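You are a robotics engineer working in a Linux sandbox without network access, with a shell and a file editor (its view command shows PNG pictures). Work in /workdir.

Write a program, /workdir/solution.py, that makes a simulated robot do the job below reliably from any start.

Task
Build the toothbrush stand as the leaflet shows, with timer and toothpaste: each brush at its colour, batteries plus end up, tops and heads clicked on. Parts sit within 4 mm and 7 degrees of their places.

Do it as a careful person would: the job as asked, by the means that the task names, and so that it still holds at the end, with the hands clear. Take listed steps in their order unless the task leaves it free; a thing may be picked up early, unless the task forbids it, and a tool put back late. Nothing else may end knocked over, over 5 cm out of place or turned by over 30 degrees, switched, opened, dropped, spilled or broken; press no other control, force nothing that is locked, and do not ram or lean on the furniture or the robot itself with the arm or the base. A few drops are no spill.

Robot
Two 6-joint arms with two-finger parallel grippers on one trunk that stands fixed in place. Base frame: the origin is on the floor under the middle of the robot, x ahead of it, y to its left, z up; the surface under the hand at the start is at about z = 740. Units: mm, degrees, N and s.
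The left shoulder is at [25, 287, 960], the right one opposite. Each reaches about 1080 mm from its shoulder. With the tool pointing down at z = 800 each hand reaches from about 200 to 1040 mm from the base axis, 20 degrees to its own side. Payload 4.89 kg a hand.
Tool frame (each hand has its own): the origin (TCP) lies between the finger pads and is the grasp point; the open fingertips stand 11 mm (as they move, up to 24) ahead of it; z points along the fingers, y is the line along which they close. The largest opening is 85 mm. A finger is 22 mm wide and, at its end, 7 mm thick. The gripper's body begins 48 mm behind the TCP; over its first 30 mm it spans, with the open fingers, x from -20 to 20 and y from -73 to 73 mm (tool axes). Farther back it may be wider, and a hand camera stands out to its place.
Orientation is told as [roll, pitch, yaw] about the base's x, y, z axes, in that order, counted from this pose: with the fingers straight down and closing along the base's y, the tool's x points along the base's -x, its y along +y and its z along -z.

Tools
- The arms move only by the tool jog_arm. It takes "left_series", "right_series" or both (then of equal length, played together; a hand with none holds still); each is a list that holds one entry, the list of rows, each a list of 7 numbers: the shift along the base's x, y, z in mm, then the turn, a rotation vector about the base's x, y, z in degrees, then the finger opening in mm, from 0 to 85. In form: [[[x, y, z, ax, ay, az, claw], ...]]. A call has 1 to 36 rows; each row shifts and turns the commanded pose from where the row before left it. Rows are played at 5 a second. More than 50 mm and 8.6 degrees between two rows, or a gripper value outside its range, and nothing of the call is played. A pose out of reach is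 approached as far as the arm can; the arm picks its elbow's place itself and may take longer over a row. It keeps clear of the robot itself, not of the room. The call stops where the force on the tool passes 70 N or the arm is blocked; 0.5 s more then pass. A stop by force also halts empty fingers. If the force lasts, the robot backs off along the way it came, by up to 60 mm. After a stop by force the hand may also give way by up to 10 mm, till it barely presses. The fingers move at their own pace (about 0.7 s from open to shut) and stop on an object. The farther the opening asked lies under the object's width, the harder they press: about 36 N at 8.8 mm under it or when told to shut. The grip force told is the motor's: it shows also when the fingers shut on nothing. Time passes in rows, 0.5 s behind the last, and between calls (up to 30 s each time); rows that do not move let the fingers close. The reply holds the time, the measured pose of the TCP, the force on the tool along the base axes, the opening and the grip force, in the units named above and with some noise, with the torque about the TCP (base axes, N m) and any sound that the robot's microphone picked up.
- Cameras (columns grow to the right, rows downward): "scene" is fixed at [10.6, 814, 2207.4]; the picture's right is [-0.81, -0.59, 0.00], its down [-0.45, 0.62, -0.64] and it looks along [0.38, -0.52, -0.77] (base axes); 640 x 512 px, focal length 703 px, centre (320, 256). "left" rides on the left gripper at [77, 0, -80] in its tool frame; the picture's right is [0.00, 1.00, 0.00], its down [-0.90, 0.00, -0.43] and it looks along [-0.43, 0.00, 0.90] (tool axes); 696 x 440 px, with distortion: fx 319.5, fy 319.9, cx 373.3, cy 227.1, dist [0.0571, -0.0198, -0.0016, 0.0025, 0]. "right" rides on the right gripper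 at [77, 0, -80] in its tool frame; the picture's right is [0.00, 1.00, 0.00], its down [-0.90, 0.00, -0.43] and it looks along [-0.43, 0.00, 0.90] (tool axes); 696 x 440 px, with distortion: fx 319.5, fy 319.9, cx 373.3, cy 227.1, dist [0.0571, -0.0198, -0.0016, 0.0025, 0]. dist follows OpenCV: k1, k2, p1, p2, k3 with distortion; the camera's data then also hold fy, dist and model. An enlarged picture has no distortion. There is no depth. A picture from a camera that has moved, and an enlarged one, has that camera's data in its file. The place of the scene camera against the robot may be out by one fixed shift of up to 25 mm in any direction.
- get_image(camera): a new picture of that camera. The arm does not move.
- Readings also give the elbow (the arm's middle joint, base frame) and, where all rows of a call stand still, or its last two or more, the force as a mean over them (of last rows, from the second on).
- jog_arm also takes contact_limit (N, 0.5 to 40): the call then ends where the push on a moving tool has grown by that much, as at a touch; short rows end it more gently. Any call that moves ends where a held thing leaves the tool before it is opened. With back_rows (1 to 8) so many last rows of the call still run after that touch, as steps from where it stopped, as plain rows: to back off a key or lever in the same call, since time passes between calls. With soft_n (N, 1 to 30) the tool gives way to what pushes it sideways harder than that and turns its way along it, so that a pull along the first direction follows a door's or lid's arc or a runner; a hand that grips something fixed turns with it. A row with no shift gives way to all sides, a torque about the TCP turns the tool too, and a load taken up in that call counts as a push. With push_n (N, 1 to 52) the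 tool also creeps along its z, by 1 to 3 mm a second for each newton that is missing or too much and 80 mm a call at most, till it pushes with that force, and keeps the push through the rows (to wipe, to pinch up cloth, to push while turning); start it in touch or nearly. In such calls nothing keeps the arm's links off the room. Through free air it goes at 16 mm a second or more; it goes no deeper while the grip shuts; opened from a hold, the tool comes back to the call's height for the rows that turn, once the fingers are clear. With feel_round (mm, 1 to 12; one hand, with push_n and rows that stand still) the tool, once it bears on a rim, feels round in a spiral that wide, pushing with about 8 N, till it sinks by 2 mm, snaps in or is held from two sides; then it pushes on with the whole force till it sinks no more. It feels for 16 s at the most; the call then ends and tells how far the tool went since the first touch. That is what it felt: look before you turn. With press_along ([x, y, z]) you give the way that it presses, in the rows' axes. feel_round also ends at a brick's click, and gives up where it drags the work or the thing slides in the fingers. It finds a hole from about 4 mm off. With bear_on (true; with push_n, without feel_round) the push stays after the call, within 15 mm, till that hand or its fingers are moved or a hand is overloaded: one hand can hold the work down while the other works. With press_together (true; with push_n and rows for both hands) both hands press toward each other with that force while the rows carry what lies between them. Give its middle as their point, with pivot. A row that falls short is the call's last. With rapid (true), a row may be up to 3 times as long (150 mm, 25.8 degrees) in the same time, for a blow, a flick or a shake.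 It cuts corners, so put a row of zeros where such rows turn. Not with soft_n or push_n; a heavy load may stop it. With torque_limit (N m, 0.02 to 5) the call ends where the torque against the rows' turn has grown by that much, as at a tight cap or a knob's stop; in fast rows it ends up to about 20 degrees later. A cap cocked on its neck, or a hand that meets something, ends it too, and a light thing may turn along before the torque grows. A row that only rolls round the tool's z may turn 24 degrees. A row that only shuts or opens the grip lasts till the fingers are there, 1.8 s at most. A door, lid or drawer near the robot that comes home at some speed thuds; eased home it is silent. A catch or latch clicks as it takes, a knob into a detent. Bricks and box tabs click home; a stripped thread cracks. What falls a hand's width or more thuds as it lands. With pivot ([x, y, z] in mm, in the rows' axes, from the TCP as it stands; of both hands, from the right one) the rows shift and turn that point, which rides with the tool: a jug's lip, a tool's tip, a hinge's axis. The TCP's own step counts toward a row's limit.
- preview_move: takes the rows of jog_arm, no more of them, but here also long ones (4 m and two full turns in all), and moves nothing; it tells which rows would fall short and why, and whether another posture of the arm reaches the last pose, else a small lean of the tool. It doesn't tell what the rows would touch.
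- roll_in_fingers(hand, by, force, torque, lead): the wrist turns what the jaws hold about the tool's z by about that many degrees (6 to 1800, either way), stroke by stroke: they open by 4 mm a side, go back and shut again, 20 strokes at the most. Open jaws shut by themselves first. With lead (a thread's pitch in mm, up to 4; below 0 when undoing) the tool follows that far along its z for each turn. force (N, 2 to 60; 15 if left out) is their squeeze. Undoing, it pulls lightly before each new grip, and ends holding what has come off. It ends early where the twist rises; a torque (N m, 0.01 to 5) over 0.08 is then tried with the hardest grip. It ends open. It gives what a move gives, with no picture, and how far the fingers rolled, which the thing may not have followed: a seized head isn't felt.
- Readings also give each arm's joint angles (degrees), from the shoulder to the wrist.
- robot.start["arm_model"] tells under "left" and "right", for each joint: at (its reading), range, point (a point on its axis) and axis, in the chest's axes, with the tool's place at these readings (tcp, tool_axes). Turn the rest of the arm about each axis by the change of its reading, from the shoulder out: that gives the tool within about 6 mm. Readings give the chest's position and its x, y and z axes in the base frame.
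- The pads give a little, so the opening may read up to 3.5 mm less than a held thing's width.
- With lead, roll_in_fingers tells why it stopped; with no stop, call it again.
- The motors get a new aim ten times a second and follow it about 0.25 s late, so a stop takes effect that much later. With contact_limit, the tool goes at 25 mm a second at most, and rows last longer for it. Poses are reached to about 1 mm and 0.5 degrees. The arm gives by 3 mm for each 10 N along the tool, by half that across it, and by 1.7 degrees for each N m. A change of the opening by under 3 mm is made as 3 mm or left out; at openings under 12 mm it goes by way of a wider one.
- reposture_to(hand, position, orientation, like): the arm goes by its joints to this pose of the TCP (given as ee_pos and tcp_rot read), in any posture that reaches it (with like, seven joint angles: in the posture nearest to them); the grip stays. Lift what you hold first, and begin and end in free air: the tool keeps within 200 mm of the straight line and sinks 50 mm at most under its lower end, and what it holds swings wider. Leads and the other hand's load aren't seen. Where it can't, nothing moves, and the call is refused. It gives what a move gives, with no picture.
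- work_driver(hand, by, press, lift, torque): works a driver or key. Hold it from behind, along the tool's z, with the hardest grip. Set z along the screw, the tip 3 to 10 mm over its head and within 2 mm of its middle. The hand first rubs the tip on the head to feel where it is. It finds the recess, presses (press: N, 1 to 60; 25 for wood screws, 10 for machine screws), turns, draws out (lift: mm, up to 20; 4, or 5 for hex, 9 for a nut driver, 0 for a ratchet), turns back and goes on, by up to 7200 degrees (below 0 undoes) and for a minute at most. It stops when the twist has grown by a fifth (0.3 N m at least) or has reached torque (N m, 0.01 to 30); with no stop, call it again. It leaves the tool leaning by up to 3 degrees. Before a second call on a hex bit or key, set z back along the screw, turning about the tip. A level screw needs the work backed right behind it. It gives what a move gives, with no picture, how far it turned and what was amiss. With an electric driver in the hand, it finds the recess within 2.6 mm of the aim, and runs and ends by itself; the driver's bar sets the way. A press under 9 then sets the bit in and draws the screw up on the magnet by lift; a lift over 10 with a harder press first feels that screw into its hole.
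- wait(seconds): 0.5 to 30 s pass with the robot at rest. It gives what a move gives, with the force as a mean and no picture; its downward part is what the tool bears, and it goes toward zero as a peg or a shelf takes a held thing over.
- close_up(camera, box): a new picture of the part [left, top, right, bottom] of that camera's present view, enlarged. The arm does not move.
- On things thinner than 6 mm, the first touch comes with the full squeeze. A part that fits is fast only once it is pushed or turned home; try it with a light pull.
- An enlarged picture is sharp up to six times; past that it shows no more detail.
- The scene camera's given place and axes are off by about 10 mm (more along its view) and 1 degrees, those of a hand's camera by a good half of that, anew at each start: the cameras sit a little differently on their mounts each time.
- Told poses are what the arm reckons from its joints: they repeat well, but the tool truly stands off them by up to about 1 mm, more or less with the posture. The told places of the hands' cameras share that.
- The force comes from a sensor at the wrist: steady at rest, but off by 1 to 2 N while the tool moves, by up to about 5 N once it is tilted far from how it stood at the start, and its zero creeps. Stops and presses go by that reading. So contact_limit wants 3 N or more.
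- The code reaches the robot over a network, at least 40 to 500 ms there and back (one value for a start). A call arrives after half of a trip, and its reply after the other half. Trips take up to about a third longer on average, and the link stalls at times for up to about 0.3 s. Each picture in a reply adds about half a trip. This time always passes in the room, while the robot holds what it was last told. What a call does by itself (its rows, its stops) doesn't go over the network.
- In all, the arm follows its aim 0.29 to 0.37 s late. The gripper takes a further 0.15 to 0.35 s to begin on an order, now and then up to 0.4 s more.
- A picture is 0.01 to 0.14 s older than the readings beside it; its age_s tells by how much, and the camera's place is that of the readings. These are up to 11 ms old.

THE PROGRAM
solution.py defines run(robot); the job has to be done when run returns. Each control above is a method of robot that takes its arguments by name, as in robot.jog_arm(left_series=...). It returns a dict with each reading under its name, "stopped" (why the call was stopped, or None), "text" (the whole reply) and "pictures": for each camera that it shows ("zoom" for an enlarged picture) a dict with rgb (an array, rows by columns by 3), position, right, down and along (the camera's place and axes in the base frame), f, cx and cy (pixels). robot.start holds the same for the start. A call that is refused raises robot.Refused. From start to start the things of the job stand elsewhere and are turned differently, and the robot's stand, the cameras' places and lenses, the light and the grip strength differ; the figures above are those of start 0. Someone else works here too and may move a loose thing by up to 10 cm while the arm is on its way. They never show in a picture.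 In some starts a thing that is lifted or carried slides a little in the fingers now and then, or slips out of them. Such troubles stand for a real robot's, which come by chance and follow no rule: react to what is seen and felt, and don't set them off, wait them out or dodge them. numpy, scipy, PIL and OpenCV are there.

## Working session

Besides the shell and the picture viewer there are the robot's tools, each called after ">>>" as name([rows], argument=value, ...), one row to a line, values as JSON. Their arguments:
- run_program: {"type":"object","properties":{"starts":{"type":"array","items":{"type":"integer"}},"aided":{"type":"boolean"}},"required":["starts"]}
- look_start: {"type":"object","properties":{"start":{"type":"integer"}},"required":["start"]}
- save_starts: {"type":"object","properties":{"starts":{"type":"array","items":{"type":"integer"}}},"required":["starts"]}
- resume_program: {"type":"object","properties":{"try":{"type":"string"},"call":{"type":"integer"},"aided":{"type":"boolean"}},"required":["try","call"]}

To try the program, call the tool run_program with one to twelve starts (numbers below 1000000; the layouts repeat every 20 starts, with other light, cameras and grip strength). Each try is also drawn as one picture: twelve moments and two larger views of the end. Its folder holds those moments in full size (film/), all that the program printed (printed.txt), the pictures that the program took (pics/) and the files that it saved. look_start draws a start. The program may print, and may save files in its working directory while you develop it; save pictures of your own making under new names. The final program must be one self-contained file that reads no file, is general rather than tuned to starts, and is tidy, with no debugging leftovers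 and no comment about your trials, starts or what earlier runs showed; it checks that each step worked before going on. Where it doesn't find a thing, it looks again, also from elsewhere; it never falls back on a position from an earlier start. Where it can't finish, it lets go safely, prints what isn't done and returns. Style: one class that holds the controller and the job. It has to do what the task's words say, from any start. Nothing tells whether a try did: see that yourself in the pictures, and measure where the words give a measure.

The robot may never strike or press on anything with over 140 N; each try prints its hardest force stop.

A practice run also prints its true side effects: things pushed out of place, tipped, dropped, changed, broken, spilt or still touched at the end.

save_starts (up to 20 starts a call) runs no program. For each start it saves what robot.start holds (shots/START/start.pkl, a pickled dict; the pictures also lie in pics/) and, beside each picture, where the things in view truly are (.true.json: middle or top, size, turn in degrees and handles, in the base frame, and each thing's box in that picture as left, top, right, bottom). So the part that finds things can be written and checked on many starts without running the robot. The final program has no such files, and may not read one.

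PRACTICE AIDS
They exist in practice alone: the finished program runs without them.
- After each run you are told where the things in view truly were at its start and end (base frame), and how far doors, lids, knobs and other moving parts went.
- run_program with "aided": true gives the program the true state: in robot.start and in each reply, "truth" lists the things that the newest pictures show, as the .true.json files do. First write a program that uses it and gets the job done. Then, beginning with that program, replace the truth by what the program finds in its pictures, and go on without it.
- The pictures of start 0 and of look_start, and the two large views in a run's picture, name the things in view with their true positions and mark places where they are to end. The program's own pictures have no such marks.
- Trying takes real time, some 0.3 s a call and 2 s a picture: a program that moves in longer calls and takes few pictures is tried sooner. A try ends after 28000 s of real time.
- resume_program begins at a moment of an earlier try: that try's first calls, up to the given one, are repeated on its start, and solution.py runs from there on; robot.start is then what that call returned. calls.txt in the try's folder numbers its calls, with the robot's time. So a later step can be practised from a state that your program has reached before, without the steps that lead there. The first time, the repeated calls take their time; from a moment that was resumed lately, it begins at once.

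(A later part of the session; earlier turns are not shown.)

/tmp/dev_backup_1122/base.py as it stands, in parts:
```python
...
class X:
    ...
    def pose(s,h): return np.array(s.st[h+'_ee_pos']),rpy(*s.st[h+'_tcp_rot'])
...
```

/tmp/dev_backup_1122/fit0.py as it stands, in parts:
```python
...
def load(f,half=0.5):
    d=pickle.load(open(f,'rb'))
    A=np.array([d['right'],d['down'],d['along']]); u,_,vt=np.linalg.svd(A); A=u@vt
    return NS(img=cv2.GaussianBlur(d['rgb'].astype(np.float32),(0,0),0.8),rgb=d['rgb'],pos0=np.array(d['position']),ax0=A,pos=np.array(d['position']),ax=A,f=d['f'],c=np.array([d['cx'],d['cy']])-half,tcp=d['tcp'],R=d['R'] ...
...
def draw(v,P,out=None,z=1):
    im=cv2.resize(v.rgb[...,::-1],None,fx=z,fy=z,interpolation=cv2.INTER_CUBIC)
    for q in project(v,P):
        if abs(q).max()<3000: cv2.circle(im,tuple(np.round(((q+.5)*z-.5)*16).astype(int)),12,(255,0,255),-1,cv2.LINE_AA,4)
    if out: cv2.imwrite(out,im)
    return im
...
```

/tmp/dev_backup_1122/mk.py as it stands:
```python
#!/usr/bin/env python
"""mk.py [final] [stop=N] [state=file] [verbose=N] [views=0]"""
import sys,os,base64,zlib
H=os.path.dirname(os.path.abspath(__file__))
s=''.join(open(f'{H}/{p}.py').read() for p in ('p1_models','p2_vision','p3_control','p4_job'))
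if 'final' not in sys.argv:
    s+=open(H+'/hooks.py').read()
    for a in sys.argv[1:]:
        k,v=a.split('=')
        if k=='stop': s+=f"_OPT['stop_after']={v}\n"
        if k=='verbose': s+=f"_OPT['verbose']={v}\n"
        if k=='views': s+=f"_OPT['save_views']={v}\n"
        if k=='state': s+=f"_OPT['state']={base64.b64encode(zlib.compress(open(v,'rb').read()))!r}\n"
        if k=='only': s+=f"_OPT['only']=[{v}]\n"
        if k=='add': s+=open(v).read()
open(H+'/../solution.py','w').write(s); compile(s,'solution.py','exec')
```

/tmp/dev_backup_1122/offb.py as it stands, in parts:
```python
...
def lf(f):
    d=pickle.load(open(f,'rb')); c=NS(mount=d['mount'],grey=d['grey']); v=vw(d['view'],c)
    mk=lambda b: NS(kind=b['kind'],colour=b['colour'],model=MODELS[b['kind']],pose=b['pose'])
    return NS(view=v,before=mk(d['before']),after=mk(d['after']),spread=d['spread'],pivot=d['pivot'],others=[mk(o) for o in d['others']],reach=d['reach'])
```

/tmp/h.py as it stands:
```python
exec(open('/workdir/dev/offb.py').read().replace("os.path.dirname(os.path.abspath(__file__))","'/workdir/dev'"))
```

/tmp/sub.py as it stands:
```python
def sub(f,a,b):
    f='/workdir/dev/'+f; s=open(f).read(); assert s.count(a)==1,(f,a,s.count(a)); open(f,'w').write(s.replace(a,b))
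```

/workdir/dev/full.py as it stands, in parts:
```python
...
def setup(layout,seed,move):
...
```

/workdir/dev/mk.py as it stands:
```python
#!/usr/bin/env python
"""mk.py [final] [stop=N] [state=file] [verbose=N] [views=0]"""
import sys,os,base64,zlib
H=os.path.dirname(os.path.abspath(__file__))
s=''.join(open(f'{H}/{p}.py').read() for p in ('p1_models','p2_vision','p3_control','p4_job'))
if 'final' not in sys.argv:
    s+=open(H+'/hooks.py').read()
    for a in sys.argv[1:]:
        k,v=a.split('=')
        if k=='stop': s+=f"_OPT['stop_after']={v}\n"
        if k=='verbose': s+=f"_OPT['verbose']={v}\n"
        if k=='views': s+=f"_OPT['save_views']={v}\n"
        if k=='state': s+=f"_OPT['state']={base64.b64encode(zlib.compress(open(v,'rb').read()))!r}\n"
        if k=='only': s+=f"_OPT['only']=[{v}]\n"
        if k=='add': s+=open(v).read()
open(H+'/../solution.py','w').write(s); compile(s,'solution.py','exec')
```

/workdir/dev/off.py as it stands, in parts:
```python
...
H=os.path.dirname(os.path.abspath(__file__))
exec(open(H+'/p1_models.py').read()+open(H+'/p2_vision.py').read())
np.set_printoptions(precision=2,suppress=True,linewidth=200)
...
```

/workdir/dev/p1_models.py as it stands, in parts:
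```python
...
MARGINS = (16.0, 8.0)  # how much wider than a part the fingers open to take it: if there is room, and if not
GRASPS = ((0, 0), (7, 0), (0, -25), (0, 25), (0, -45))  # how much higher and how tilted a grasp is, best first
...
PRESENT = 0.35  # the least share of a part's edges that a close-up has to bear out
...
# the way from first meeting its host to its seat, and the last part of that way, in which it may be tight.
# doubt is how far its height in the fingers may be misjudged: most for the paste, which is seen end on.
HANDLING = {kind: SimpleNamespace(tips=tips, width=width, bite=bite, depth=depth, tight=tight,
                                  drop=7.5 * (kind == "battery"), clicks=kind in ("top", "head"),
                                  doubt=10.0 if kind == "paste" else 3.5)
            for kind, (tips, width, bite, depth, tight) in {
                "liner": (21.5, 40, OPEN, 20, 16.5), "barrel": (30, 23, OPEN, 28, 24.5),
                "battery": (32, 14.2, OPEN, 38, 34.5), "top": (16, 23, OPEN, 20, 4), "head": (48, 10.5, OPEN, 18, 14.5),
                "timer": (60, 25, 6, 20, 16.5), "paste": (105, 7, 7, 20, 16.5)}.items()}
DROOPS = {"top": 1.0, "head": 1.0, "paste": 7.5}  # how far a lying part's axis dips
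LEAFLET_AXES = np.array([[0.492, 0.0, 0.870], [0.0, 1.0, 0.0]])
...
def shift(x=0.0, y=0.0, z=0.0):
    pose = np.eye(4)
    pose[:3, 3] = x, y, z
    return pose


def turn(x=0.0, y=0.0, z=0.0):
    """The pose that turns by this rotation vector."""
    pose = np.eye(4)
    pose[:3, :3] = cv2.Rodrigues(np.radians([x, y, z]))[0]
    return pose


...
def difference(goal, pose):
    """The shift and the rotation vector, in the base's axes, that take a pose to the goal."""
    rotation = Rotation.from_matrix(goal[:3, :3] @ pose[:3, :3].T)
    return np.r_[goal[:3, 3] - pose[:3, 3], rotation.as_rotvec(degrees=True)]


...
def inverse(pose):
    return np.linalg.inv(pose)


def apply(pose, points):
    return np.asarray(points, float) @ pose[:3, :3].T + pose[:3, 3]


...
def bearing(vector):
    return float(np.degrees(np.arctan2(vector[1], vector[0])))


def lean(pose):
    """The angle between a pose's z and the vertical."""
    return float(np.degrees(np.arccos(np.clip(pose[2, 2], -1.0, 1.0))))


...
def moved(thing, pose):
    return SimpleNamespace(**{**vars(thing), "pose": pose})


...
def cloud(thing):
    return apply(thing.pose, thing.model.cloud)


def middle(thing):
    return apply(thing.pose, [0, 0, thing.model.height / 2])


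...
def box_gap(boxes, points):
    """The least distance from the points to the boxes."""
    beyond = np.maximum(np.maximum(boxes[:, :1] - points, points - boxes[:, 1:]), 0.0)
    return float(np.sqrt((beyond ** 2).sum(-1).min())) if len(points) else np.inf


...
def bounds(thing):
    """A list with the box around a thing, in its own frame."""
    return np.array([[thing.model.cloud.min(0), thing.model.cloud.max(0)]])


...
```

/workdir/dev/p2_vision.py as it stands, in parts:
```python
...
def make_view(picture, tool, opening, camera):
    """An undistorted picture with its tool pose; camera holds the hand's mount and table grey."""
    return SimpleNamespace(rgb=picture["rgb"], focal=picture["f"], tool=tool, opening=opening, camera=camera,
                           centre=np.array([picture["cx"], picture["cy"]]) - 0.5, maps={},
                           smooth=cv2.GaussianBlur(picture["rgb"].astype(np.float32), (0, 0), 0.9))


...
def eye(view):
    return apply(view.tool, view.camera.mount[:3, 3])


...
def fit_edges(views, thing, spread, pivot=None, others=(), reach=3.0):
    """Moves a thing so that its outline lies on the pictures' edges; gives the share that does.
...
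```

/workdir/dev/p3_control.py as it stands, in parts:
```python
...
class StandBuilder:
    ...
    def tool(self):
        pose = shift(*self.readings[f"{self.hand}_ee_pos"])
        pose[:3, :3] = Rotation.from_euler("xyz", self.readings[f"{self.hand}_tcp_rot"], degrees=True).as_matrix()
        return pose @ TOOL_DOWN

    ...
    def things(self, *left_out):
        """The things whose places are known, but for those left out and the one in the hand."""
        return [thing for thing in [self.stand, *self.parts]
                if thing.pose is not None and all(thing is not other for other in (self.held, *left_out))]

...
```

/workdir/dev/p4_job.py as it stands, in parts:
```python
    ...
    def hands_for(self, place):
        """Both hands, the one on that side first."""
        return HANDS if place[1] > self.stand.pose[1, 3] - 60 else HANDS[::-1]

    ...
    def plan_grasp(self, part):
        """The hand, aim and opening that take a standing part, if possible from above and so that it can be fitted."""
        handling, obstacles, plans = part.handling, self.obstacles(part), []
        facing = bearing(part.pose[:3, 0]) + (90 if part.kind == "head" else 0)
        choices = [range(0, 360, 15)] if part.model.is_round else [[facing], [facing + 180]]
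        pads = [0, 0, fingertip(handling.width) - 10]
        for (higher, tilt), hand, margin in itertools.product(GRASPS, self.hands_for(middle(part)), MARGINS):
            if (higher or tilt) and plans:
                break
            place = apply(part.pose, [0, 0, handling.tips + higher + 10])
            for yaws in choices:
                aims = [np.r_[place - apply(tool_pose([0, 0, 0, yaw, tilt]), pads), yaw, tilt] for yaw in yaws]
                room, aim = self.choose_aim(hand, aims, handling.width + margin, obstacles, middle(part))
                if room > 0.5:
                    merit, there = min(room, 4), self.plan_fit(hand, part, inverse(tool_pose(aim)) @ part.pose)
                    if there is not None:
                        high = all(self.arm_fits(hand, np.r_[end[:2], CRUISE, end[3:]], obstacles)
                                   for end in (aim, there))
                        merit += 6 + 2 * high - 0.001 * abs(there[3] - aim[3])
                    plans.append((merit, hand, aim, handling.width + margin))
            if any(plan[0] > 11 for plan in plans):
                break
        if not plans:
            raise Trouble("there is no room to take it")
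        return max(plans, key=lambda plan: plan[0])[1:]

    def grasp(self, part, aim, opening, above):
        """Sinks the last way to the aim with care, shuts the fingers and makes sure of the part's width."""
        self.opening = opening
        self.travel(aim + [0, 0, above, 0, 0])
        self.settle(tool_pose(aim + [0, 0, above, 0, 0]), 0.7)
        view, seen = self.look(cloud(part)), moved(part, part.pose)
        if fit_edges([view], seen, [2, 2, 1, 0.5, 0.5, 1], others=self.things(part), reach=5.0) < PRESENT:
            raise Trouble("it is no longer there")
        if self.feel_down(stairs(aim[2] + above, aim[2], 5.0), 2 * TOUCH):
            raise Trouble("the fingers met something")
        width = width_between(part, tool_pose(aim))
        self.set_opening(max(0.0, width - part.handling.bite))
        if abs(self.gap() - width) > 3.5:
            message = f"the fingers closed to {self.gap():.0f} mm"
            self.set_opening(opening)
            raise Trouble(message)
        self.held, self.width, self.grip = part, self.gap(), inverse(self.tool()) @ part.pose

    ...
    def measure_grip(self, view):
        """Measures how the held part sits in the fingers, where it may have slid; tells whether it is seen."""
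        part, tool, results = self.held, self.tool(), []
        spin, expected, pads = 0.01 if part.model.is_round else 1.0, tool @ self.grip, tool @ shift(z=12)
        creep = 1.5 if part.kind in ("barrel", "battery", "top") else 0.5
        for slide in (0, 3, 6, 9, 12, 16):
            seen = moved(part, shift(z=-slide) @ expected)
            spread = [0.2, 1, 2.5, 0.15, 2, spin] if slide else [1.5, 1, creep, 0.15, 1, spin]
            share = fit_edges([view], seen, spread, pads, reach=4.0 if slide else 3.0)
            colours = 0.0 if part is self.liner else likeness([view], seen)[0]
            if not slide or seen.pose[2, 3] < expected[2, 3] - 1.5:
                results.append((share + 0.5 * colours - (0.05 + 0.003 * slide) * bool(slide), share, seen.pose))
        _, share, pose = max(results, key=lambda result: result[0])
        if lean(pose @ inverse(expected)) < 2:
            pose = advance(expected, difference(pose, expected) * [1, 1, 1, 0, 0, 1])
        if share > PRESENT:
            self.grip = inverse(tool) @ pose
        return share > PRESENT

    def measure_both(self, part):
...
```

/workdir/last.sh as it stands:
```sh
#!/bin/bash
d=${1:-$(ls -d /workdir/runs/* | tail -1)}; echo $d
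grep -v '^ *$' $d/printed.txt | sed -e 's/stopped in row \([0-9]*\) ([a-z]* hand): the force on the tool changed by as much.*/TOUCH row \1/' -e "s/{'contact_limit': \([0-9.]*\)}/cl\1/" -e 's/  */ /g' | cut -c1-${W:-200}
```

>>> run_program(starts=[209], aided=true)

```text
start 209: the program ran to its end; ended at 215 s after 110 calls; force stops 0; side effects: none; picture: runs/043_start209/film.png
truly, at the start (base frame, mm): stone stand middle [543.0, -5.0, 753.0], turned -90.0 degrees; white liner middle [425.0, -81.0, 756.0], turned -69.0 degrees; red brush barrel middle [687.0, 175.0, 769.0], turned -66.0 degrees; brush battery middle [552.0, 234.0, 765.0], turned 136.0 degrees; yellow brush barrel middle [514.0, 311.0, 769.0], turned -27.0 degrees; brush battery middle [691.0, -8.0, 765.0], turned 59.0 degrees; green brush barrel middle [449.0, 206.0, 769.0], turned -114.0 degrees; brush battery middle [614.0, 75.0, 765.0], turned -4.0 degrees; blue brush barrel middle [533.0, 453.0, 769.0], turned -12.0 degrees; brush battery middle [762.0, 353.0, 765.0], turned 127.0 degrees; sand timer middle [367.0, 236.0, 782.0], turned 177.0 degrees; mint toothpaste middle [394.0, -347.0, 800.0], turned 171.0 degrees; red motor top middle [595.0, -316.0, 751.0], turned -106.0 degrees; red brush head middle [660.0, -418.0, 789.0], turned -89.0 degrees; yellow motor top middle [464.0, -493.0, 751.0], turned -40.0 degrees; yellow brush head middle [659.0, -374.0, 789.0], turned -89.0 degrees
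truly, at the end (base frame, mm): stone stand middle [543.0, -5.0, 753.0], turned -90.0 degrees; white liner middle [543.0, -5.0, 762.0], turned -90.0 degrees; red brush barrel middle [542.0, 78.0, 779.0], turned -66.0 degrees; brush battery middle [552.0, 234.0, 765.0], turned 136.0 degrees; yellow brush barrel middle [514.0, 311.0, 769.0], turned -27.0 degrees; brush battery middle [691.0, -8.0, 765.0], turned 59.0 degrees; green brush barrel middle [449.0, 206.0, 769.0], turned -114.0 degrees; brush battery middle [614.0, 75.0, 765.0], turned -4.0 degrees; blue brush barrel middle [533.0, 453.0, 769.0], turned -12.0 degrees; brush battery middle [762.0, 353.0, 765.0], turned 127.0 degrees; sand timer middle [367.0, 236.0, 782.0], turned 177.0 degrees; mint toothpaste middle [394.0, -347.0, 800.0], turned 171.0 degrees; red motor top middle [595.0, -316.0, 751.0], turned -106.0 degrees; red brush head middle [660.0, -418.0, 789.0], turned -89.0 degrees; yellow motor top middle [464.0, -493.0, 751.0], turned -40.0 degrees; yellow brush head middle [659.0, -374.0, 789.0], turned -89.0 degrees
```

```bash
cd /workdir; (cd dev; python mk.py final); W=230 ./last.sh runs/043_start209 | head -40; ls runs/043_start209 | tr '\n' ' '; cat dev/offb.py
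```

```text
runs/043_start209
 calibrate 10 q 0.97 mount [-5.74 2.75 -1.97 -0.11 0.36 -0.13] stand [542.96 -4.34 740. ] -89.97
 calibrate 10 q 0.79 mount [-1.6 -1.04 -0.99 -0.09 -0.72 -0.69] stand [542.81 -4.95 740. ] -89.99
 found line 424,-82; barr red 688,177; barr yel 515,312; barr gre 450,207; barr blu 532,454; batt pur 762,354; batt pur 552,234; batt pur 614,75; batt pur 691,-7; top red 596,-315L; top yel 465,-492L; top gre 473,-251L; top blu 50
== take liner None call 69 t 121.7 wall 129
 f000_confirm_liner_None share 0.89 moved [-0. 0. 0. 0. 0. 0.] at [424.95 -80.69 740. ] vs truth [-0.05 0.31 0. ] yaw 111.3/-69.0 tilt 0.0/0
 f001_grasp_liner_None share 0.96 moved [-0.23 0.02 0.06 0.12 -0.01 -0. ] at [424.72 -80.66 740.06] vs truth [-0.28 0.3 0.06] yaw 111.3/-69.0 tilt 0.1/0
 #77 t154.8 r n4 d[ 0. 0. -18.36] cl8.0 -> [425.2, -80.7, 784.8] [0.3, -0.2, -68.7] F[0.5, 0.2, 0.0] o56.4/0.1 
 #78 t156.6 r n1 d[0. 0. 0.] -> [425.2, -80.8, 784.8] [0.2, -0.2, -68.7] F[0.9, 0.1, 0.2] o40.0/43.2 
 f002_measure_grip_liner_None share 0.96 moved [ 0.14 0.11 -0.16 0.14 -0.01 -0.02] at [473.45 -4.78 784.24] vs truth [-0.55 0.21 0.24] yaw 89.9/-90.0 tilt 0.0/0
 grip True [ 0.46 -0.21 44.96] axis [ -0.2 0.2 -57.3] x [57.3 0.02 -0.2 ] colour 0.00
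 f003_measure_both_stand_None share 1.00 moved [-0.27 0.66 -0.05 -0. -0. 0.08] at [542.54 -4.29 739.95] vs truth [-0.46 0.71 -0.05] yaw -89.9/-90.0 tilt 0.0/0
 #86 t173.1 r n21 d[ 0. 0. -33.08] cl8.0 -> [542.5, -4.8, 790.8] [0.1, -0.1, -89.9] F[-0.3, 0.1, 1.1] o40.0/43.0 TOUCH row 19
 INSERT liner None left -0.1 False
 #87 t174.5 r n1 d[0. 0. 0.] -> [542.5, -4.8, 790.8] [0.1, -0.1, -89.8] F[0.2, 0.1, 0.3] o49.9/0.1 
 f004_is_in_place_liner_None share 0.93 moved [-0.16 0.07 -0. 0. -0. 0.13] at [542.38 -4.22 745.95] vs truth [-0.62 0.78 -0.05] yaw -89.8/-90.0 tilt 0.0/0
== take barrel red call 90 t 176.8 wall 180
 f005_confirm_barrel_red share 0.98 moved [-0. -0. 0. 0. -0. -0.] at [686.54 175.07 740. ] vs truth [-0.46 0.07 0. ] yaw 0.0/-66.0 tilt 0.0/0
 f006_grasp_barrel_red share 0.99 moved [-0.02 0.06 0.16 0.02 -0.25 0. ] at [686.52 175.13 740.16] vs truth [-0.61 0.12 0.16] yaw 0.0/-66.0 tilt 0.3/0
 #98 t193.9 l n8 d[ 0. 0. -36.09] cl8.0 -> [686.6, 175.2, 794.3] [-0.1, -0.1, -0.1] F[1.1, 0.5, 0.4] o39.1/0.2 
 #99 t195.5 l n1 d[0. 0. 0.] -> [686.6, 175.2, 794.4] [-0.1, -0.1, -0.1] F[1.0, 0.4, 0.7] o22.3/42.6 
 f007_measure_grip_barrel_red share 0.98 moved [ 0.32 -0. 0.47 0.01 -0.58 0. ] at [542.35 78.87 823.57] vs truth [-0.94 -0.14 0.57] yaw 0.0/-66.0 tilt 0.6/0
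 grip True [-0.16 -0.04 53.93] axis [ -0.1 -0.1 -57.3] x [-57.3 0.11 0.1 ] colour 0.88
 f008_measure_both_liner_None share 0.92 moved [-0.85 -0.72 0.18 0. 0. -0.2 ] at [541.53 -4.94 746.13] vs truth [-1.47 0.06 0.13] yaw -90.0/-90.0 tilt 0.0/0
 #106 t211.0 l n23 d[ 0. 0. -40.92] cl8.0 -> [541.2, 77.9, 804.5] [-0.1, -0.1, 0.3] F[0.3, 0.2, 1.4] o22.3/42.8 TOUCH row 21
 INSERT barrel red left 0.4 False
 #107 t212.4 l n1 d[0. 0. 0.] -> [541.2, 77.9, 804.5] [-0.1, -0.1, 0.3] F[0.0, 0.1, 0.8] o32.0/0.1 
 f009_is_in_place_barrel_red share 0.97 moved [-0.55 0.29 -0. -0. -0. 0. ] at [540.96 77.85 750.14] vs truth [-1.04 -0.15 0.14] yaw -89.9/-66.0 tilt 0.0/0
stopped early
wall 223 
cal_44.pkl cal_69.pkl calls.txt f000_confirm_liner_None.jpg f000_confirm_liner_None.pkl f001_grasp_liner_None.jpg f001_grasp_liner_None.pkl f002_measure_grip_liner_None.jpg f002_measure_grip_liner_None.pkl f003_measure_both_stand_None.jpg f003_measure_both_stand_None.pkl f004_is_in_place_liner_None.jpg f004_is_in_place_liner_None.pkl f005_confirm_barrel_red.jpg f005_confirm_barrel_red.pkl f006_grasp_barrel_red.jpg f006_grasp_barrel_red.pkl f007_measure_grip_barrel_red.jpg f007_measure_grip_barrel_red.pkl f008_measure_both_liner_None.jpg f008_measure_both_liner_None.pkl f009_is_in_place_barrel_red.jpg f009_is_in_place_barrel_red.pkl film film.png pics printed.txt search_69.pkl solution.py state_69.pkl state_90.pkl """offline builder from a saved state: b = builder(statefile or dict)"""
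import pickle,glob,json,sys,time,os
H=os.path.dirname(os.path.abspath(__file__))
exec(''.join(open(f'{H}/{p}.py').read() for p in ('p1_models','p2_vision','p3_control','p4_job')))
np.set_printoptions(precision=2,suppress=True,linewidth=200)
NS=SimpleNamespace
def builder(st):
    if isinstance(st,str): st=pickle.load(open(st,'rb'))
    st['readings']={**st['readings']}
    robot=NS(start={**st['readings'],'arm_model':st['arms'],'pictures':{h:p|dict(rgb=np.zeros((440,696,3),np.uint8)) for h,p in st['pics'].items()}},Refused=KeyError)
    s=StandBuilder(robot)
    for h in HANDS: vars(s.cameras[h]).update(st['cams'][h])
    for t,(pose,fitted) in zip([s.stand,*s.parts],st['things']): t.pose,t.fitted=pose,fitted
    vars(s).update(st['rest']); s.held=next((t for t,h in zip(s.parts,st['held']) if h),None)
    return s
def vw(d,c):
    T=np.eye(4); T[:3,:3]=d['R']; T[:3,3]=d['tcp']; return make_view(d,T,d['opening'],c)
def lsearch(f):
    d=pickle.load(open(f,'rb')); b=builder(d['state']); b.scenery=[vw(v,b.cameras[v['hand']]) for v in d['state'].get('scenery',[])]
    return b,[vw(v,b.cameras[v['hand']]) for v in d['views']],[b.parts[i] for i in d['wanted']],d['truth']
def draw(v,things,z=1,others=()):
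    im=cv2.resize(v.rgb[...,::-1],None,fx=z,fy=z,interpolation=cv2.INTER_CUBIC)
    for t in things:
        if t.pose is None: continue
        for q in project(v,outline(v,t,others)[0]):
            cv2.circle(im,tuple(np.round(((q+.5)*z-.5)*16).astype(int)),10,(255,0,255),-1,cv2.LINE_AA,4)
    return im
def lf(f):
    d=pickle.load(open(f,'rb')); c=NS(mount=d['mount'],grey=d['grey']); v=vw(d['view'],c)
    mk=lambda b: NS(kind=b['kind'],colour=b['colour'],model=MODELS[b['kind']],pose=b['pose'])
    return NS(view=v,before=mk(d['before']),after=mk(d['after']),spread=d['spread'],pivot=d['pivot'],others=[mk(o) for o in d['others']],reach=d['reach'])
```

```bash
cd /workdir; cat > /tmp/l209.py <<'EOF'
exec(open('/tmp/h.py').read())
from PIL import Image
f=lf('runs/043_start209/f002_measure_grip_liner_None.pkl')
ims=[]
for n in ('102','107','111'):
    j=json.load(open(f'runs/042_start209/pics/{n}_zoom.json')); j['rgb']=np.array(Image.open(f'runs/042_start209/pics/{n}_zoom.png').convert('RGB'))
    v=make_view(j,f.view.tool,f.view.opening,f.view.camera); pads=v.tool@shift(z=12)
    res=[]
    for slide in (0,3,6,9,12):
      for tip in (-8,-4,0,4,8):
        for dx in (-4,0,4):
          t=moved(f.before, pads@shift(x=dx,z=slide)@turn(y=tip)@inverse(pads)@f.before.pose)
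          s=fit_edges([v],t,[2,1,2.5,.15,2,1],pads,reach=4.0)
          res.append((s,t))
    s,t=max(res,key=lambda r:r[0])
    rel=inverse(pads)@t.pose@inverse(f.before.pose)@pads
    print(n,'share',round(s,2),difference(rel,np.eye(4)))
    ims.append(draw(v,[t]))
cv2.imwrite('/tmp/m.png',cv2.resize(np.hstack(ims),None,fx=.66,fy=.66,interpolation=cv2.INTER_AREA))
EOF
python /tmp/l209.py
```

```text
102 share 0.39 [-4.9   0.25  0.83  0.01  0.61 -0.12]
107 share 0.36 [ 4.63  0.16  0.42 -0.   -0.28  0.01]
111 share 0.36 [ 1.33  0.2   0.31 -0.   -0.46 -0.01]
```

View /tmp/m.png

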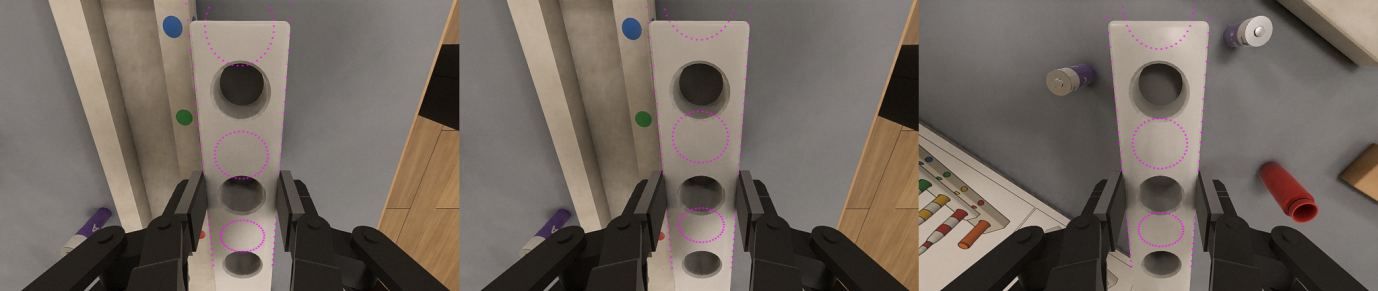

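```bash
cd /workdir; cat > /tmp/l209b.py <<'EOF'
exec(open('/tmp/h.py').read())
from PIL import Image
ims=[]
for n,ff in (('092','f000_confirm_liner_None'),('096','f001_grasp_liner_None')):
    f=lf(f'runs/043_start209/{ff}.pkl')
    j=json.load(open(f'runs/042_start209/pics/{n}_zoom.json')); j['rgb']=np.array(Image.open(f'runs/042_start209/pics/{n}_zoom.png').convert('RGB'))
    print(j['position'], eye(f.view))
    v=make_view(j,f.view.tool,f.view.opening,f.view.camera)
    out=[]
    for dx in range(-40,41,4):
        t=moved(f.before,f.before.pose@shift(x=dx)); s=fit_edges([v],t,[2,2,1,.5,.5,1],others=f.others,reach=5.0); out.append((s,dx,t))
    print(n,[(dx,round(s,2)) for s,dx,t in out]); ims.append(draw(v,[moved(f.before,f.before.pose)]))
cv2.imwrite('/tmp/m.png',cv2.resize(np.hstack(ims),None,fx=.8,fy=.8,interpolation=cv2.INTER_AREA))
EOF
python /tmp/l209b.py; grep -h "_liner_None share" runs/03[4-9]_*/printed.txt runs/040*/printed.txt | awk '{split($1,a,"_"); k=a[2]"_"a[3]; if(!(k in m)||$3<m[k])m[k]=$3; n[k]++} END{for(k in m)print k,n[k],"min",m[k]}'
```

```text
[452.0, -152.5, 974.2] [401.06 -13.57 975.77]
092 [(-40, 0.35), (-36, 0.35), (-32, 0.34), (-28, 0.34), (-24, 0.34), (-20, 0.33), (-16, 0.38), (-12, 0.39), (-8, 0.42), (-4, 0.91), (0, 0.91), (4, 0.91), (8, 0.57), (12, 0.42), (16, 0.43), (20, 0.38), (24, 0.41), (28, 0.39), (32, 0.39), (36, 0.4), (40, 0.39)]
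[453.1, -152.0, 882.0] [401.21 -13.45 884.33]
096 [(-40, 0.35), (-36, 0.4), (-32, 0.97), (-28, 0.97), (-24, 0.47), (-20, 0.41), (-16, 0.45), (-12, 0.44), (-8, 0.38), (-4, 0.38), (0, 0.38), (4, 0.38), (8, 0.41), (12, 0.39), (16, 0.42), (20, 0.88), (24, 0.88), (28, 0.88), (32, 0.45), (36, 0.43), (40, 0.4)]
is_in 36 min 0.56
measure_both 144 min 0.78
measure_grip 43 min 0.55
grasp_liner 38 min 0.89
confirm_liner 38 min 0.50
```

View /tmp/m.png

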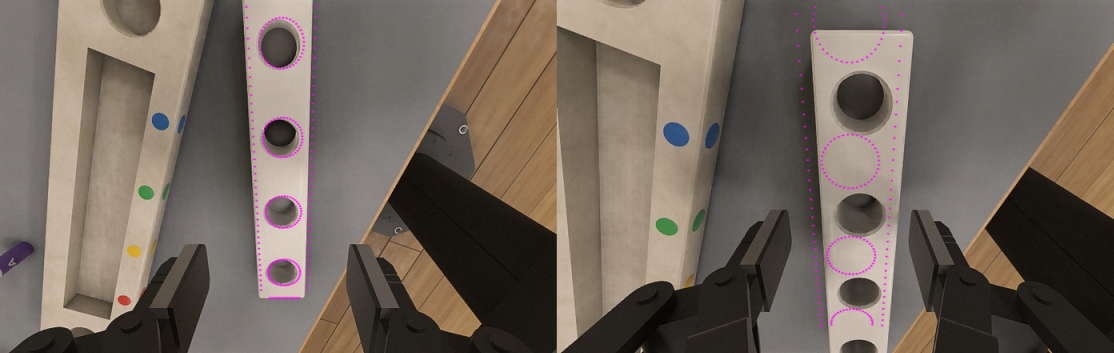

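```bash
cd /workdir; grep "_liner_None share" runs/03[0-9]_*/printed.txt runs/040*/printed.txt | grep -E "confirm|measure_grip|grasp|is_in" | awk '$4<0.85' | sed 's/runs\///; s/\/printed.txt://; s/  */ /g' | cut -c1-200
for k in confirm grasp measure_grip; do for p in barrel battery top head timer paste; do echo -n "$k $p: "; grep -h "f[0-9]*_${k}_${p}_" runs/03[7-9]_*/printed.txt runs/040*/printed.txt | awk '{print $3}' | sort -n | awk '{a[NR]=$1} END{print NR, a[1],a[2],a[3],a[4],a[5],a[6],"| 5%",a[int(NR*.05)+1],"med",a[int(NR/2)]}'; done; done
```

```text
032_start118 f000_confirm_liner_None share 0.78 moved [0. 0. 0. 0. 0. 0.] at [424.42 -82.85 740. ] vs truth [0.42 0.15 0. ] yaw 108.1/-72.0 tilt 0.0/0
032_start121 f000_confirm_liner_None share 0.78 moved [-0. 0. 0. -0. -0. 0.] at [397.73 18.51 740. ] vs truth [-0.27 -0.49 0. ] yaw 93.4/94.0 tilt 0.0/0
032_start122 f000_confirm_liner_None share 0.83 moved [ 0. 0. -0. -0. 0. -0.] at [ 425.48 -179.48 740. ] vs truth [-0.52 -0.48 -0. ] yaw 85.6/86.0 tilt 0.0/0
032_start123 f004_is_in_place_liner_None share 0.81 moved [ 0.06 0.53 -0. 0. 0. -0.07] at [572.92 -4.39 746.28] vs truth [-0.08 -0.39 0.28] yaw -45.0/-45.0 tilt 0.0/0
032_start125 f000_confirm_liner_None share 0.72 moved [ 0. -0. 0. -0. 0. 0.] at [ 518.03 -219.39 740. ] vs truth [ 0.03 -0.39 0. ] yaw 84.2/-96.0 tilt 0.0/0
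032_start125 f004_is_in_place_liner_None share 0.81 moved [-0.05 -0.27 0. 0. -0. 0.08] at [632.73 -86.47 746.42] vs truth [-0.27 -0.47 0.42] yaw 90.9/-89.0 tilt 0.0/0
032_start128 f000_confirm_liner_None share 0.84 moved [-0. 0. -0. 0. 0. -0.] at [ 419.68 -181.63 740. ] vs truth [ 0.68 0.37 -0. ] yaw 91.6/92.0 tilt 0.0/0
033_start129 f002_confirm_liner_None share 0.61 moved [ 0. -0. 0. 0. 0. -0.01] at [464.64 -50.52 740. ] vs truth [0.64 0.48 0. ] yaw 97.3/-83.0 tilt 0.0/0
033_start131 f000_confirm_liner_None share 0.77 moved [ 0. 0. -0. -0. -0. -0.] at [747.63 45.66 740. ] vs truth [-0.37 0.66 -0. ] yaw 91.7/92.0 tilt 0.0/0
033_start133 f000_confirm_liner_None share 0.66 moved [ 0. -0. 0. 0. -0. 0.] at [366.52 -34.82 740. ] vs truth [0.52 0.18 0. ] yaw 84.2/-96.0 tilt 0.0/0
033_start133 f002_confirm_liner_None share 0.60 moved [-0.02 0. 0. -0. 0. -0.01] at [392.07 -34.74 740. ] vs truth [ 1.07 -0.74 0. ] yaw 91.4/-89.0 tilt 0.0/0
033_start133 f006_is_in_place_liner_None share 0.82 moved [-0.29 -0.69 0. -0. -0. 0. ] at [467.37 -25.33 746.2 ] vs truth [ 0.37 -0.33 0.2 ] yaw -88.2/-88.0 tilt 0.0/0
033_start136 f000_confirm_liner_None share 0.83 moved [ 0. -0. 0. 0. -0. 0.] at [ 511.78 -120.33 740. ] vs truth [ 0.78 -0.33 0. ] yaw 82.4/82.0 tilt 0.0/0
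034_start129 f000_confirm_liner_None share 0.77 moved [ 0. 0. 0. -0. -0. 0.] at [425.09 -81.36 740. ] vs truth [ 0.09 -0.36 0. ] yaw 111.3/-69.0 tilt 0.0/0
034_start131 f000_confirm_liner_None share 0.82 moved [-0. -0.01 -0. -0. -0. -0. ] at [747.73 45.14 740. ] vs truth [-0.27 0.14 -0. ] yaw 91.7/92.0 tilt 0.0/0
034_start133 f000_confirm_liner_None share 0.65 moved [ 0. -0. 0. -0. 0. -0.] at [366. -34.78 740. ] vs truth [-0. 0.22 0. ] yaw 84.2/-96.0 tilt 0.0/0
034_start136 f000_confirm_liner_None share 0.78 moved [-0. -0. 0. 0. -0. -0.] at [ 511.87 -120.36 740. ] vs truth [ 0.87 -0.36 0. ] yaw 82.4/82.0 tilt 0.0/0
035_start145 f002_measure_grip_liner_None share 0.60 moved [-0.99 2.47 -1.19 1.27 0.02 0.21] at [701.51 -82.72 782.51] vs truth [-0.46 1.87 2.5 ] yaw 91.2/-89.0 tilt 1.5/0
035_start149 f000_confirm_liner_None share 0.77 moved [ 0. -0. 0. -0. -0. -0.] at [424.83 -81.03 740. ] vs truth [-0.17 -0.03 0. ] yaw 111.3/-69.0 tilt 0.0/0
035_start149 f004_is_in_place_liner_None share 0.72 moved [-0.26 0.17 0. 0. 0. -0.03] at [543.29 -5.06 745.67] vs truth [ 0.29 -0.06 -0.33] yaw -90.1/90.0 tilt 0.0/0
035_start151 f000_confirm_liner_None share 0.50 moved [0.02 0.02 0. 0. 0. 0.01] at [747.58 46.86 740. ] vs truth [-0.42 1.86 0. ] yaw 91.7/92.0 tilt 0.0/0
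035_start153 f000_confirm_liner_None share 0.71 moved [-0. -0. -0. 0. -0. 0.] at [365.85 -34.2 740. ] vs truth [-0.15 0.8 -0. ] yaw 84.3/-96.0 tilt 0.0/0
035_start153 f004_is_in_place_liner_None share 0.77 moved [ 0.41 -0.23 -0. 0. 0. -0.1 ] at [467.11 -25.03 745.62] vs truth [ 0.11 -0.03 -0.38] yaw -88.0/-88.0 tilt 0.0/0
035_start156 f000_confirm_liner_None share 0.82 moved [ 0. -0. 0. 0. -0. -0.] at [ 511.11 -121.02 740. ] vs truth [ 0.11 -0.02 0. ] yaw 82.4/82.0 tilt 0.0/0
035_start156 f004_is_in_place_liner_None share 0.78 moved [ 0.72 -0.58 0. -0. -0. -0.15] at [687.62 -29.05 744.97] vs truth [ 0.62 -1.05 -1.03] yaw -71.0/109.0 tilt 0.0/0
035_start159 f000_confirm_liner_None share 0.84 moved [ 0. -0. 0. 0. 0. 0.] at [ 505.18 -210.72 740. ] vs truth [ 0.18 -0.72 0. ] yaw 101.6/102.0 tilt 0.0/0
037_start140 f000_confirm_liner_None share 0.72 moved [-0.01 0.01 0. 0. -0. -0.01] at [ 524.76 -222.22 740. ] vs truth [-0.24 0.78 0. ] yaw 87.9/-92.0 tilt 0.0/0
037_start140 f007_confirm_liner_None share 0.63 moved [0.01 0.01 0. 0. 0. 0.01] at [ 791.83 -262.15 740. ] vs truth [-0.17 0.85 0. ] yaw 121.2/121.0 tilt 0.0/0
037_start140 f013_measure_grip_liner_None share 0.60 moved [-1.16 1.61 -0.17 2.23 1.36 0.16] at [ 791.2 -261.74 790.07] vs truth [-0.43 0.66 1.05] yaw -58.4/-59.0 tilt 2.5/5
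037_start140 f014_confirm_liner_None share 0.66 moved [0.01 0.01 0. 0. 0. 0.01] at [ 790.49 -261.9 740. ] vs truth [-0.51 0.1 0. ] yaw 121.1/-59.0 tilt 0.0/0
037_start140 f018_measure_grip_liner_None share 0.55 moved [-0.94 -1.35 -0.08 -2.14 1.19 -0.69] at [629.56 -80.79 788.21] vs truth [-0.1 -0.36 1.2 ] yaw 60.8/-119.0 tilt 2.0/4
037_start140 f020_is_in_place_liner_None share 0.56 moved [-0.49 -1.57 -0. -0. 0. 0.01] at [ 691.52 -114.13 749.67] vs truth [-0.48 -2.13 3.67] yaw 61.8/-118.0 tilt 0.0/0
037_start144 f000_confirm_liner_None share 0.81 moved [ 0. -0. -0. 0. 0. -0.] at [ 393.5 -138.56 740. ] vs truth [ 0.5 1.43 -0. ] yaw 92.3/92.0 tilt 0.0/0
037_start144 f002_measure_grip_liner_None share 0.66 moved [-0.02 2.08 -1.05 1. 0.06 0.24] at [567.88 -79.61 782.35] vs truth [0.9 3.08 1.35] yaw 94.5/94.0 tilt 1.1/0
037_start146 f000_confirm_liner_None share 0.84 moved [ 0. -0. -0. 0. 0. 0.] at [468.32 -49.71 740. ] vs truth [ 0.32 0.29 -0. ] yaw 90.9/-89.0 tilt 0.0/0
037_start156 f000_confirm_liner_None share 0.68 moved [-0. 0. -0. 0. -0. -0.] at [ 511.01 -120.62 740. ] vs truth [ 0.01 0.38 -0. ] yaw 82.5/82.0 tilt 0.0/0
038_start140 f000_confirm_liner_None share 0.84 moved [ 0. -0. 0. -0. 0. 0.] at [ 525.01 -222.56 740. ] vs truth [0.01 0.44 0. ] yaw 88.1/-92.0 tilt 0.0/0
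038_start160 f000_confirm_liner_None share 0.77 moved [ 0. 0.01 -0. -0. 0. 0. ] at [ 527.56 -225.2 740. ] vs truth [ 2.56 -2.2 -0. ] yaw 87.9/-92.0 tilt 0.0/0
038_start160 f002_measure_grip_liner_None share 0.59 moved [ 2.72 -2.19 -0.17 -0.38 0.19 -0.77] at [636.14 -81.54 784.23] vs truth [ 2.14 -4.31 0.23] yaw 61.0/-119.0 tilt 0.8/0
038_start170 f000_confirm_liner_None share 0.55 moved [ 0. 0.01 0. 0. -0. 0. ] at [406.86 -26. 740. ] vs truth [ 0.86 -1. 0. ] yaw 80.7/-99.0 tilt 0.0/0
038_start170 f004_is_in_place_liner_None share 0.82 moved [ 0.6 0.16 0. 0. -0. 0.02] at [548.97 6.26 746.26] vs truth [-0.03 -0.74 0.26] yaw -102.1/-102.0 tilt 0.0/0
038_start172 f000_confirm_liner_None share 0.73 moved [ 0. -0.01 0. 0. -0. 0. ] at [ 539.25 -122.16 740. ] vs truth [0.25 0.84 0. ] yaw 71.3/71.0 tilt 0.0/0
038_start172 f002_measure_grip_liner_None share 0.61 moved [-0.98 2.54 -0.3 1.69 0.16 0.41] at [801.82 18.07 783. ] vs truth [-0.05 2.58 2.99] yaw 96.0/96.0 tilt 1.8/0
038_start172 f004_is_in_place_liner_None share 0.83 moved [ 0.64 -0.52 0. -0. -0. -0.07] at [734.39 7.72 746.06] vs truth [ 0.39 -0.28 0.06] yaw -84.3/96.0 tilt 0.0/0
038_start179 f000_confirm_liner_None share 0.58 moved [ 0. -0.01 0. -0. 0. 0. ] at [ 505.82 -210.11 740. ] vs truth [ 0.82 -0.11 0. ] yaw 101.5/102.0 tilt 0.0/0
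039_start161 f000_confirm_liner_None share 0.70 moved [-0.01 -0.01 0. -0. 0. -0. ] at [397.82 18.94 740. ] vs truth [-0.18 -0.06 0. ] yaw 93.5/94.0 tilt 0.0/0
039_start163 f000_confirm_liner_None share 0.78 moved [-0. 0. 0. 0. -0. -0.] at [362.47 -75.62 740. ] vs truth [-0.53 0.38 0. ] yaw 87.2/-93.0 tilt 0.0/0
040_start168 f000_confirm_liner_None share 0.57 moved [-0.02 -0. 0. -0. 0. -0.02] at [ 419.57 -181.62 740. ] vs truth [0.57 0.38 0. ] yaw 91.5/92.0 tilt 0.0/0
040_start171 f000_confirm_liner_None share 0.81 moved [ 0. -0. 0. -0. -0. 0.] at [747.84 44.95 740. ] vs truth [-0.16 -0.05 0. ] yaw 91.7/92.0 tilt 0.0/0
040_start173 f000_confirm_liner_None share 0.80 moved [-0.01 -0. 0. 0. -0. 0. ] at [365.39 -34.43 740. ] vs truth [-0.61 0.57 0. ] yaw 84.3/-96.0 tilt 0.0/0
040_start175 f000_confirm_liner_None share 0.79 moved [-0. -0. 0. 0. 0. 0.] at [479.04 45.08 740. ] vs truth [0.04 0.08 0. ] yaw 90.5/-89.0 tilt 0.0/0
040_start176 f000_confirm_liner_None share 0.81 moved [-0. -0. 0. 0. -0. 0.] at [ 511.54 -120.22 740. ] vs truth [0.54 0.78 0. ] yaw 82.4/82.0 tilt 0.0/0
confirm barrel: 104 0.72 0.81 0.82 0.83 0.94 0.94 | 5% 0.94 med 0.98
confirm battery: 106 0.83 0.94 0.95 0.96 0.96 0.96 | 5% 0.96 med 0.98
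confirm top: 99 0.83 0.83 0.84 0.84 0.84 0.85 | 5% 0.84 med 0.90
confirm head: 100 0.85 0.87 0.87 0.89 0.90 0.91 | 5% 0.91 med 0.98
confirm timer: 24 0.80 0.83 0.84 0.84 0.85 0.85 | 5% 0.83 med 0.87
confirm paste: 27 0.63 0.66 0.68 0.69 0.69 0.70 | 5% 0.66 med 0.73
grasp barrel: 104 0.61 0.81 0.81 0.81 0.93 0.93 | 5% 0.93 med 0.99
grasp battery: 106 0.84 0.88 0.89 0.91 0.92 0.92 | 5% 0.92 med 0.98
grasp top: 245 0.03 0.04 0.05 0.08 0.22 0.24 | 5% 0.27 med 0.93
grasp head: 102 0.86 0.87 0.88 0.88 0.89 0.90 | 5% 0.90 med 0.96
grasp timer: 24 0.80 0.81 0.82 0.82 0.83 0.83 | 5% 0.81 med 0.84
grasp paste: 27 0.73 0.75 0.76 0.77 0.79 0.79 | 5% 0.75 med 0.82
measure_grip barrel: 80 0.87 0.87 0.90 0.90 0.95 0.95 | 5% 0.95 med 0.99
measure_grip battery: 83 0.48 0.63 0.84 0.85 0.86 0.87 | 5% 0.86 med 0.95
measure_grip top: 152 0.64 0.68 0.72 0.77 0.78 0.79 | 5% 0.80 med 0.96
measure_grip head: 100 0.85 0.86 0.87 0.87 0.91 0.91 | 5% 0.91 med 0.96
measure_grip timer: 24 0.45 0.50 0.50 0.51 0.58 0.58 | 5% 0.50 med 0.62
measure_grip paste: 30 0.48 0.49 0.50 0.52 0.54 0.54 | 5% 0.49 med 0.63
```

```bash
cd /workdir/dev; cat > /tmp/lf.py <<'EOF'
import sys; sys.argv=['x']
exec(open('/workdir/dev/full.py').read())
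b,f=setup(5,12,1.0); L=b.liner
print(middle(L),bearing(L.pose[:3,0]))
for t in b.things(L):
    loc=apply(inverse(L.pose),cloud(t)); d=box_gap(bounds(L),loc)
    if d<70: print(t.kind,t.colour,apply(inverse(L.pose),middle(t)).round(),round(d),lean(t.pose))
EOF
python /tmp/lf.py
```

```text
[ 548.41 -285.63  756.  ] 112.61109127098426
stand None [ 152. -155.   13.] 32 1.2074182697257333e-06
paste teal [ 9. 49. 60.] 13 0.0007360519220765919
```

```bash
cd /workdir/dev; cp ../solution.py solution_042.py.bak; python - <<'EOF'
exec(open('/tmp/sub.py').read())
sub('p1_models.py', '''# doubt is how far its height in the fingers may be misjudged: most for the paste, which is seen end on.
''', '')
sub('p1_models.py', '''                                  drop=7.5 * (kind == "battery"), clicks=kind in ("top", "head"),
                                  doubt=10.0 if kind == "paste" else 3.5)
''', '''                                  clicks=kind in ("top", "head"), drop=0.0, doubt=3.5, present=PRESENT, spots=(0,))
''')
sub('p1_models.py', '''DROOPS = {''', '''HANDLING["battery"].drop = 7.5  # it is let go this far above its seat, which lies too deep for the fingers
HANDLING["paste"].doubt = 10.0  # how far its height in the fingers may be misjudged, as it is seen end on
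HANDLING["liner"].present = 0.55  # its long sides still match after it has moved along them
HANDLING["liner"].spots = (0, 30, -30, 55, -55)  # where along its length it may be taken
DROOPS = {''')
sub('p4_job.py', '''        for (higher, tilt), hand, margin in itertools.product(GRASPS, self.hands_for(middle(part)), MARGINS):
            if (higher or tilt) and plans:
                break
            place = apply(part.pose, [0, 0, handling.tips + higher + 10])
''', '''        hands = self.hands_for(middle(part))
        for (higher, tilt), along, hand, margin in itertools.product(GRASPS, handling.spots, hands, MARGINS):
            if (higher or tilt or along) and plans:
                break
            place = apply(part.pose, [along, 0, handling.tips + higher + 10])
''')
sub('p4_job.py', '''others=self.things(part), reach=5.0) < PRESENT:''', '''others=self.things(part), reach=5.0) < part.handling.present:''')
sub('p4_job.py', '''        if share > PRESENT:
            self.grip = inverse(tool) @ pose
        return share > PRESENT
''', '''        if share > part.handling.present:
            self.grip = inverse(tool) @ pose
        return share > part.handling.present
''')
EOF
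awk 'length>120{print FILENAME": "FNR}' p[1-4]*.py; python full.py 5 12 1.0; echo "HANDLING['liner'].spots=(55,)" > /tmp/add55.py; python mk.py stop=0 add=/tmp/add55.py; tail -5 ../solution.py
```

```text
5 12 039_start165 rows 2017 39s 
    except SystemExit: print('stopped early')
    except Exception: _tb.print_exc(file=__import__('sys').stdout)
    print('wall', round(_tm.time() - _S.t0), '\n' * 3 + ' ' * 2500)
_OPT['stop_after']=0
HANDLING['liner'].spots=(55,)
```

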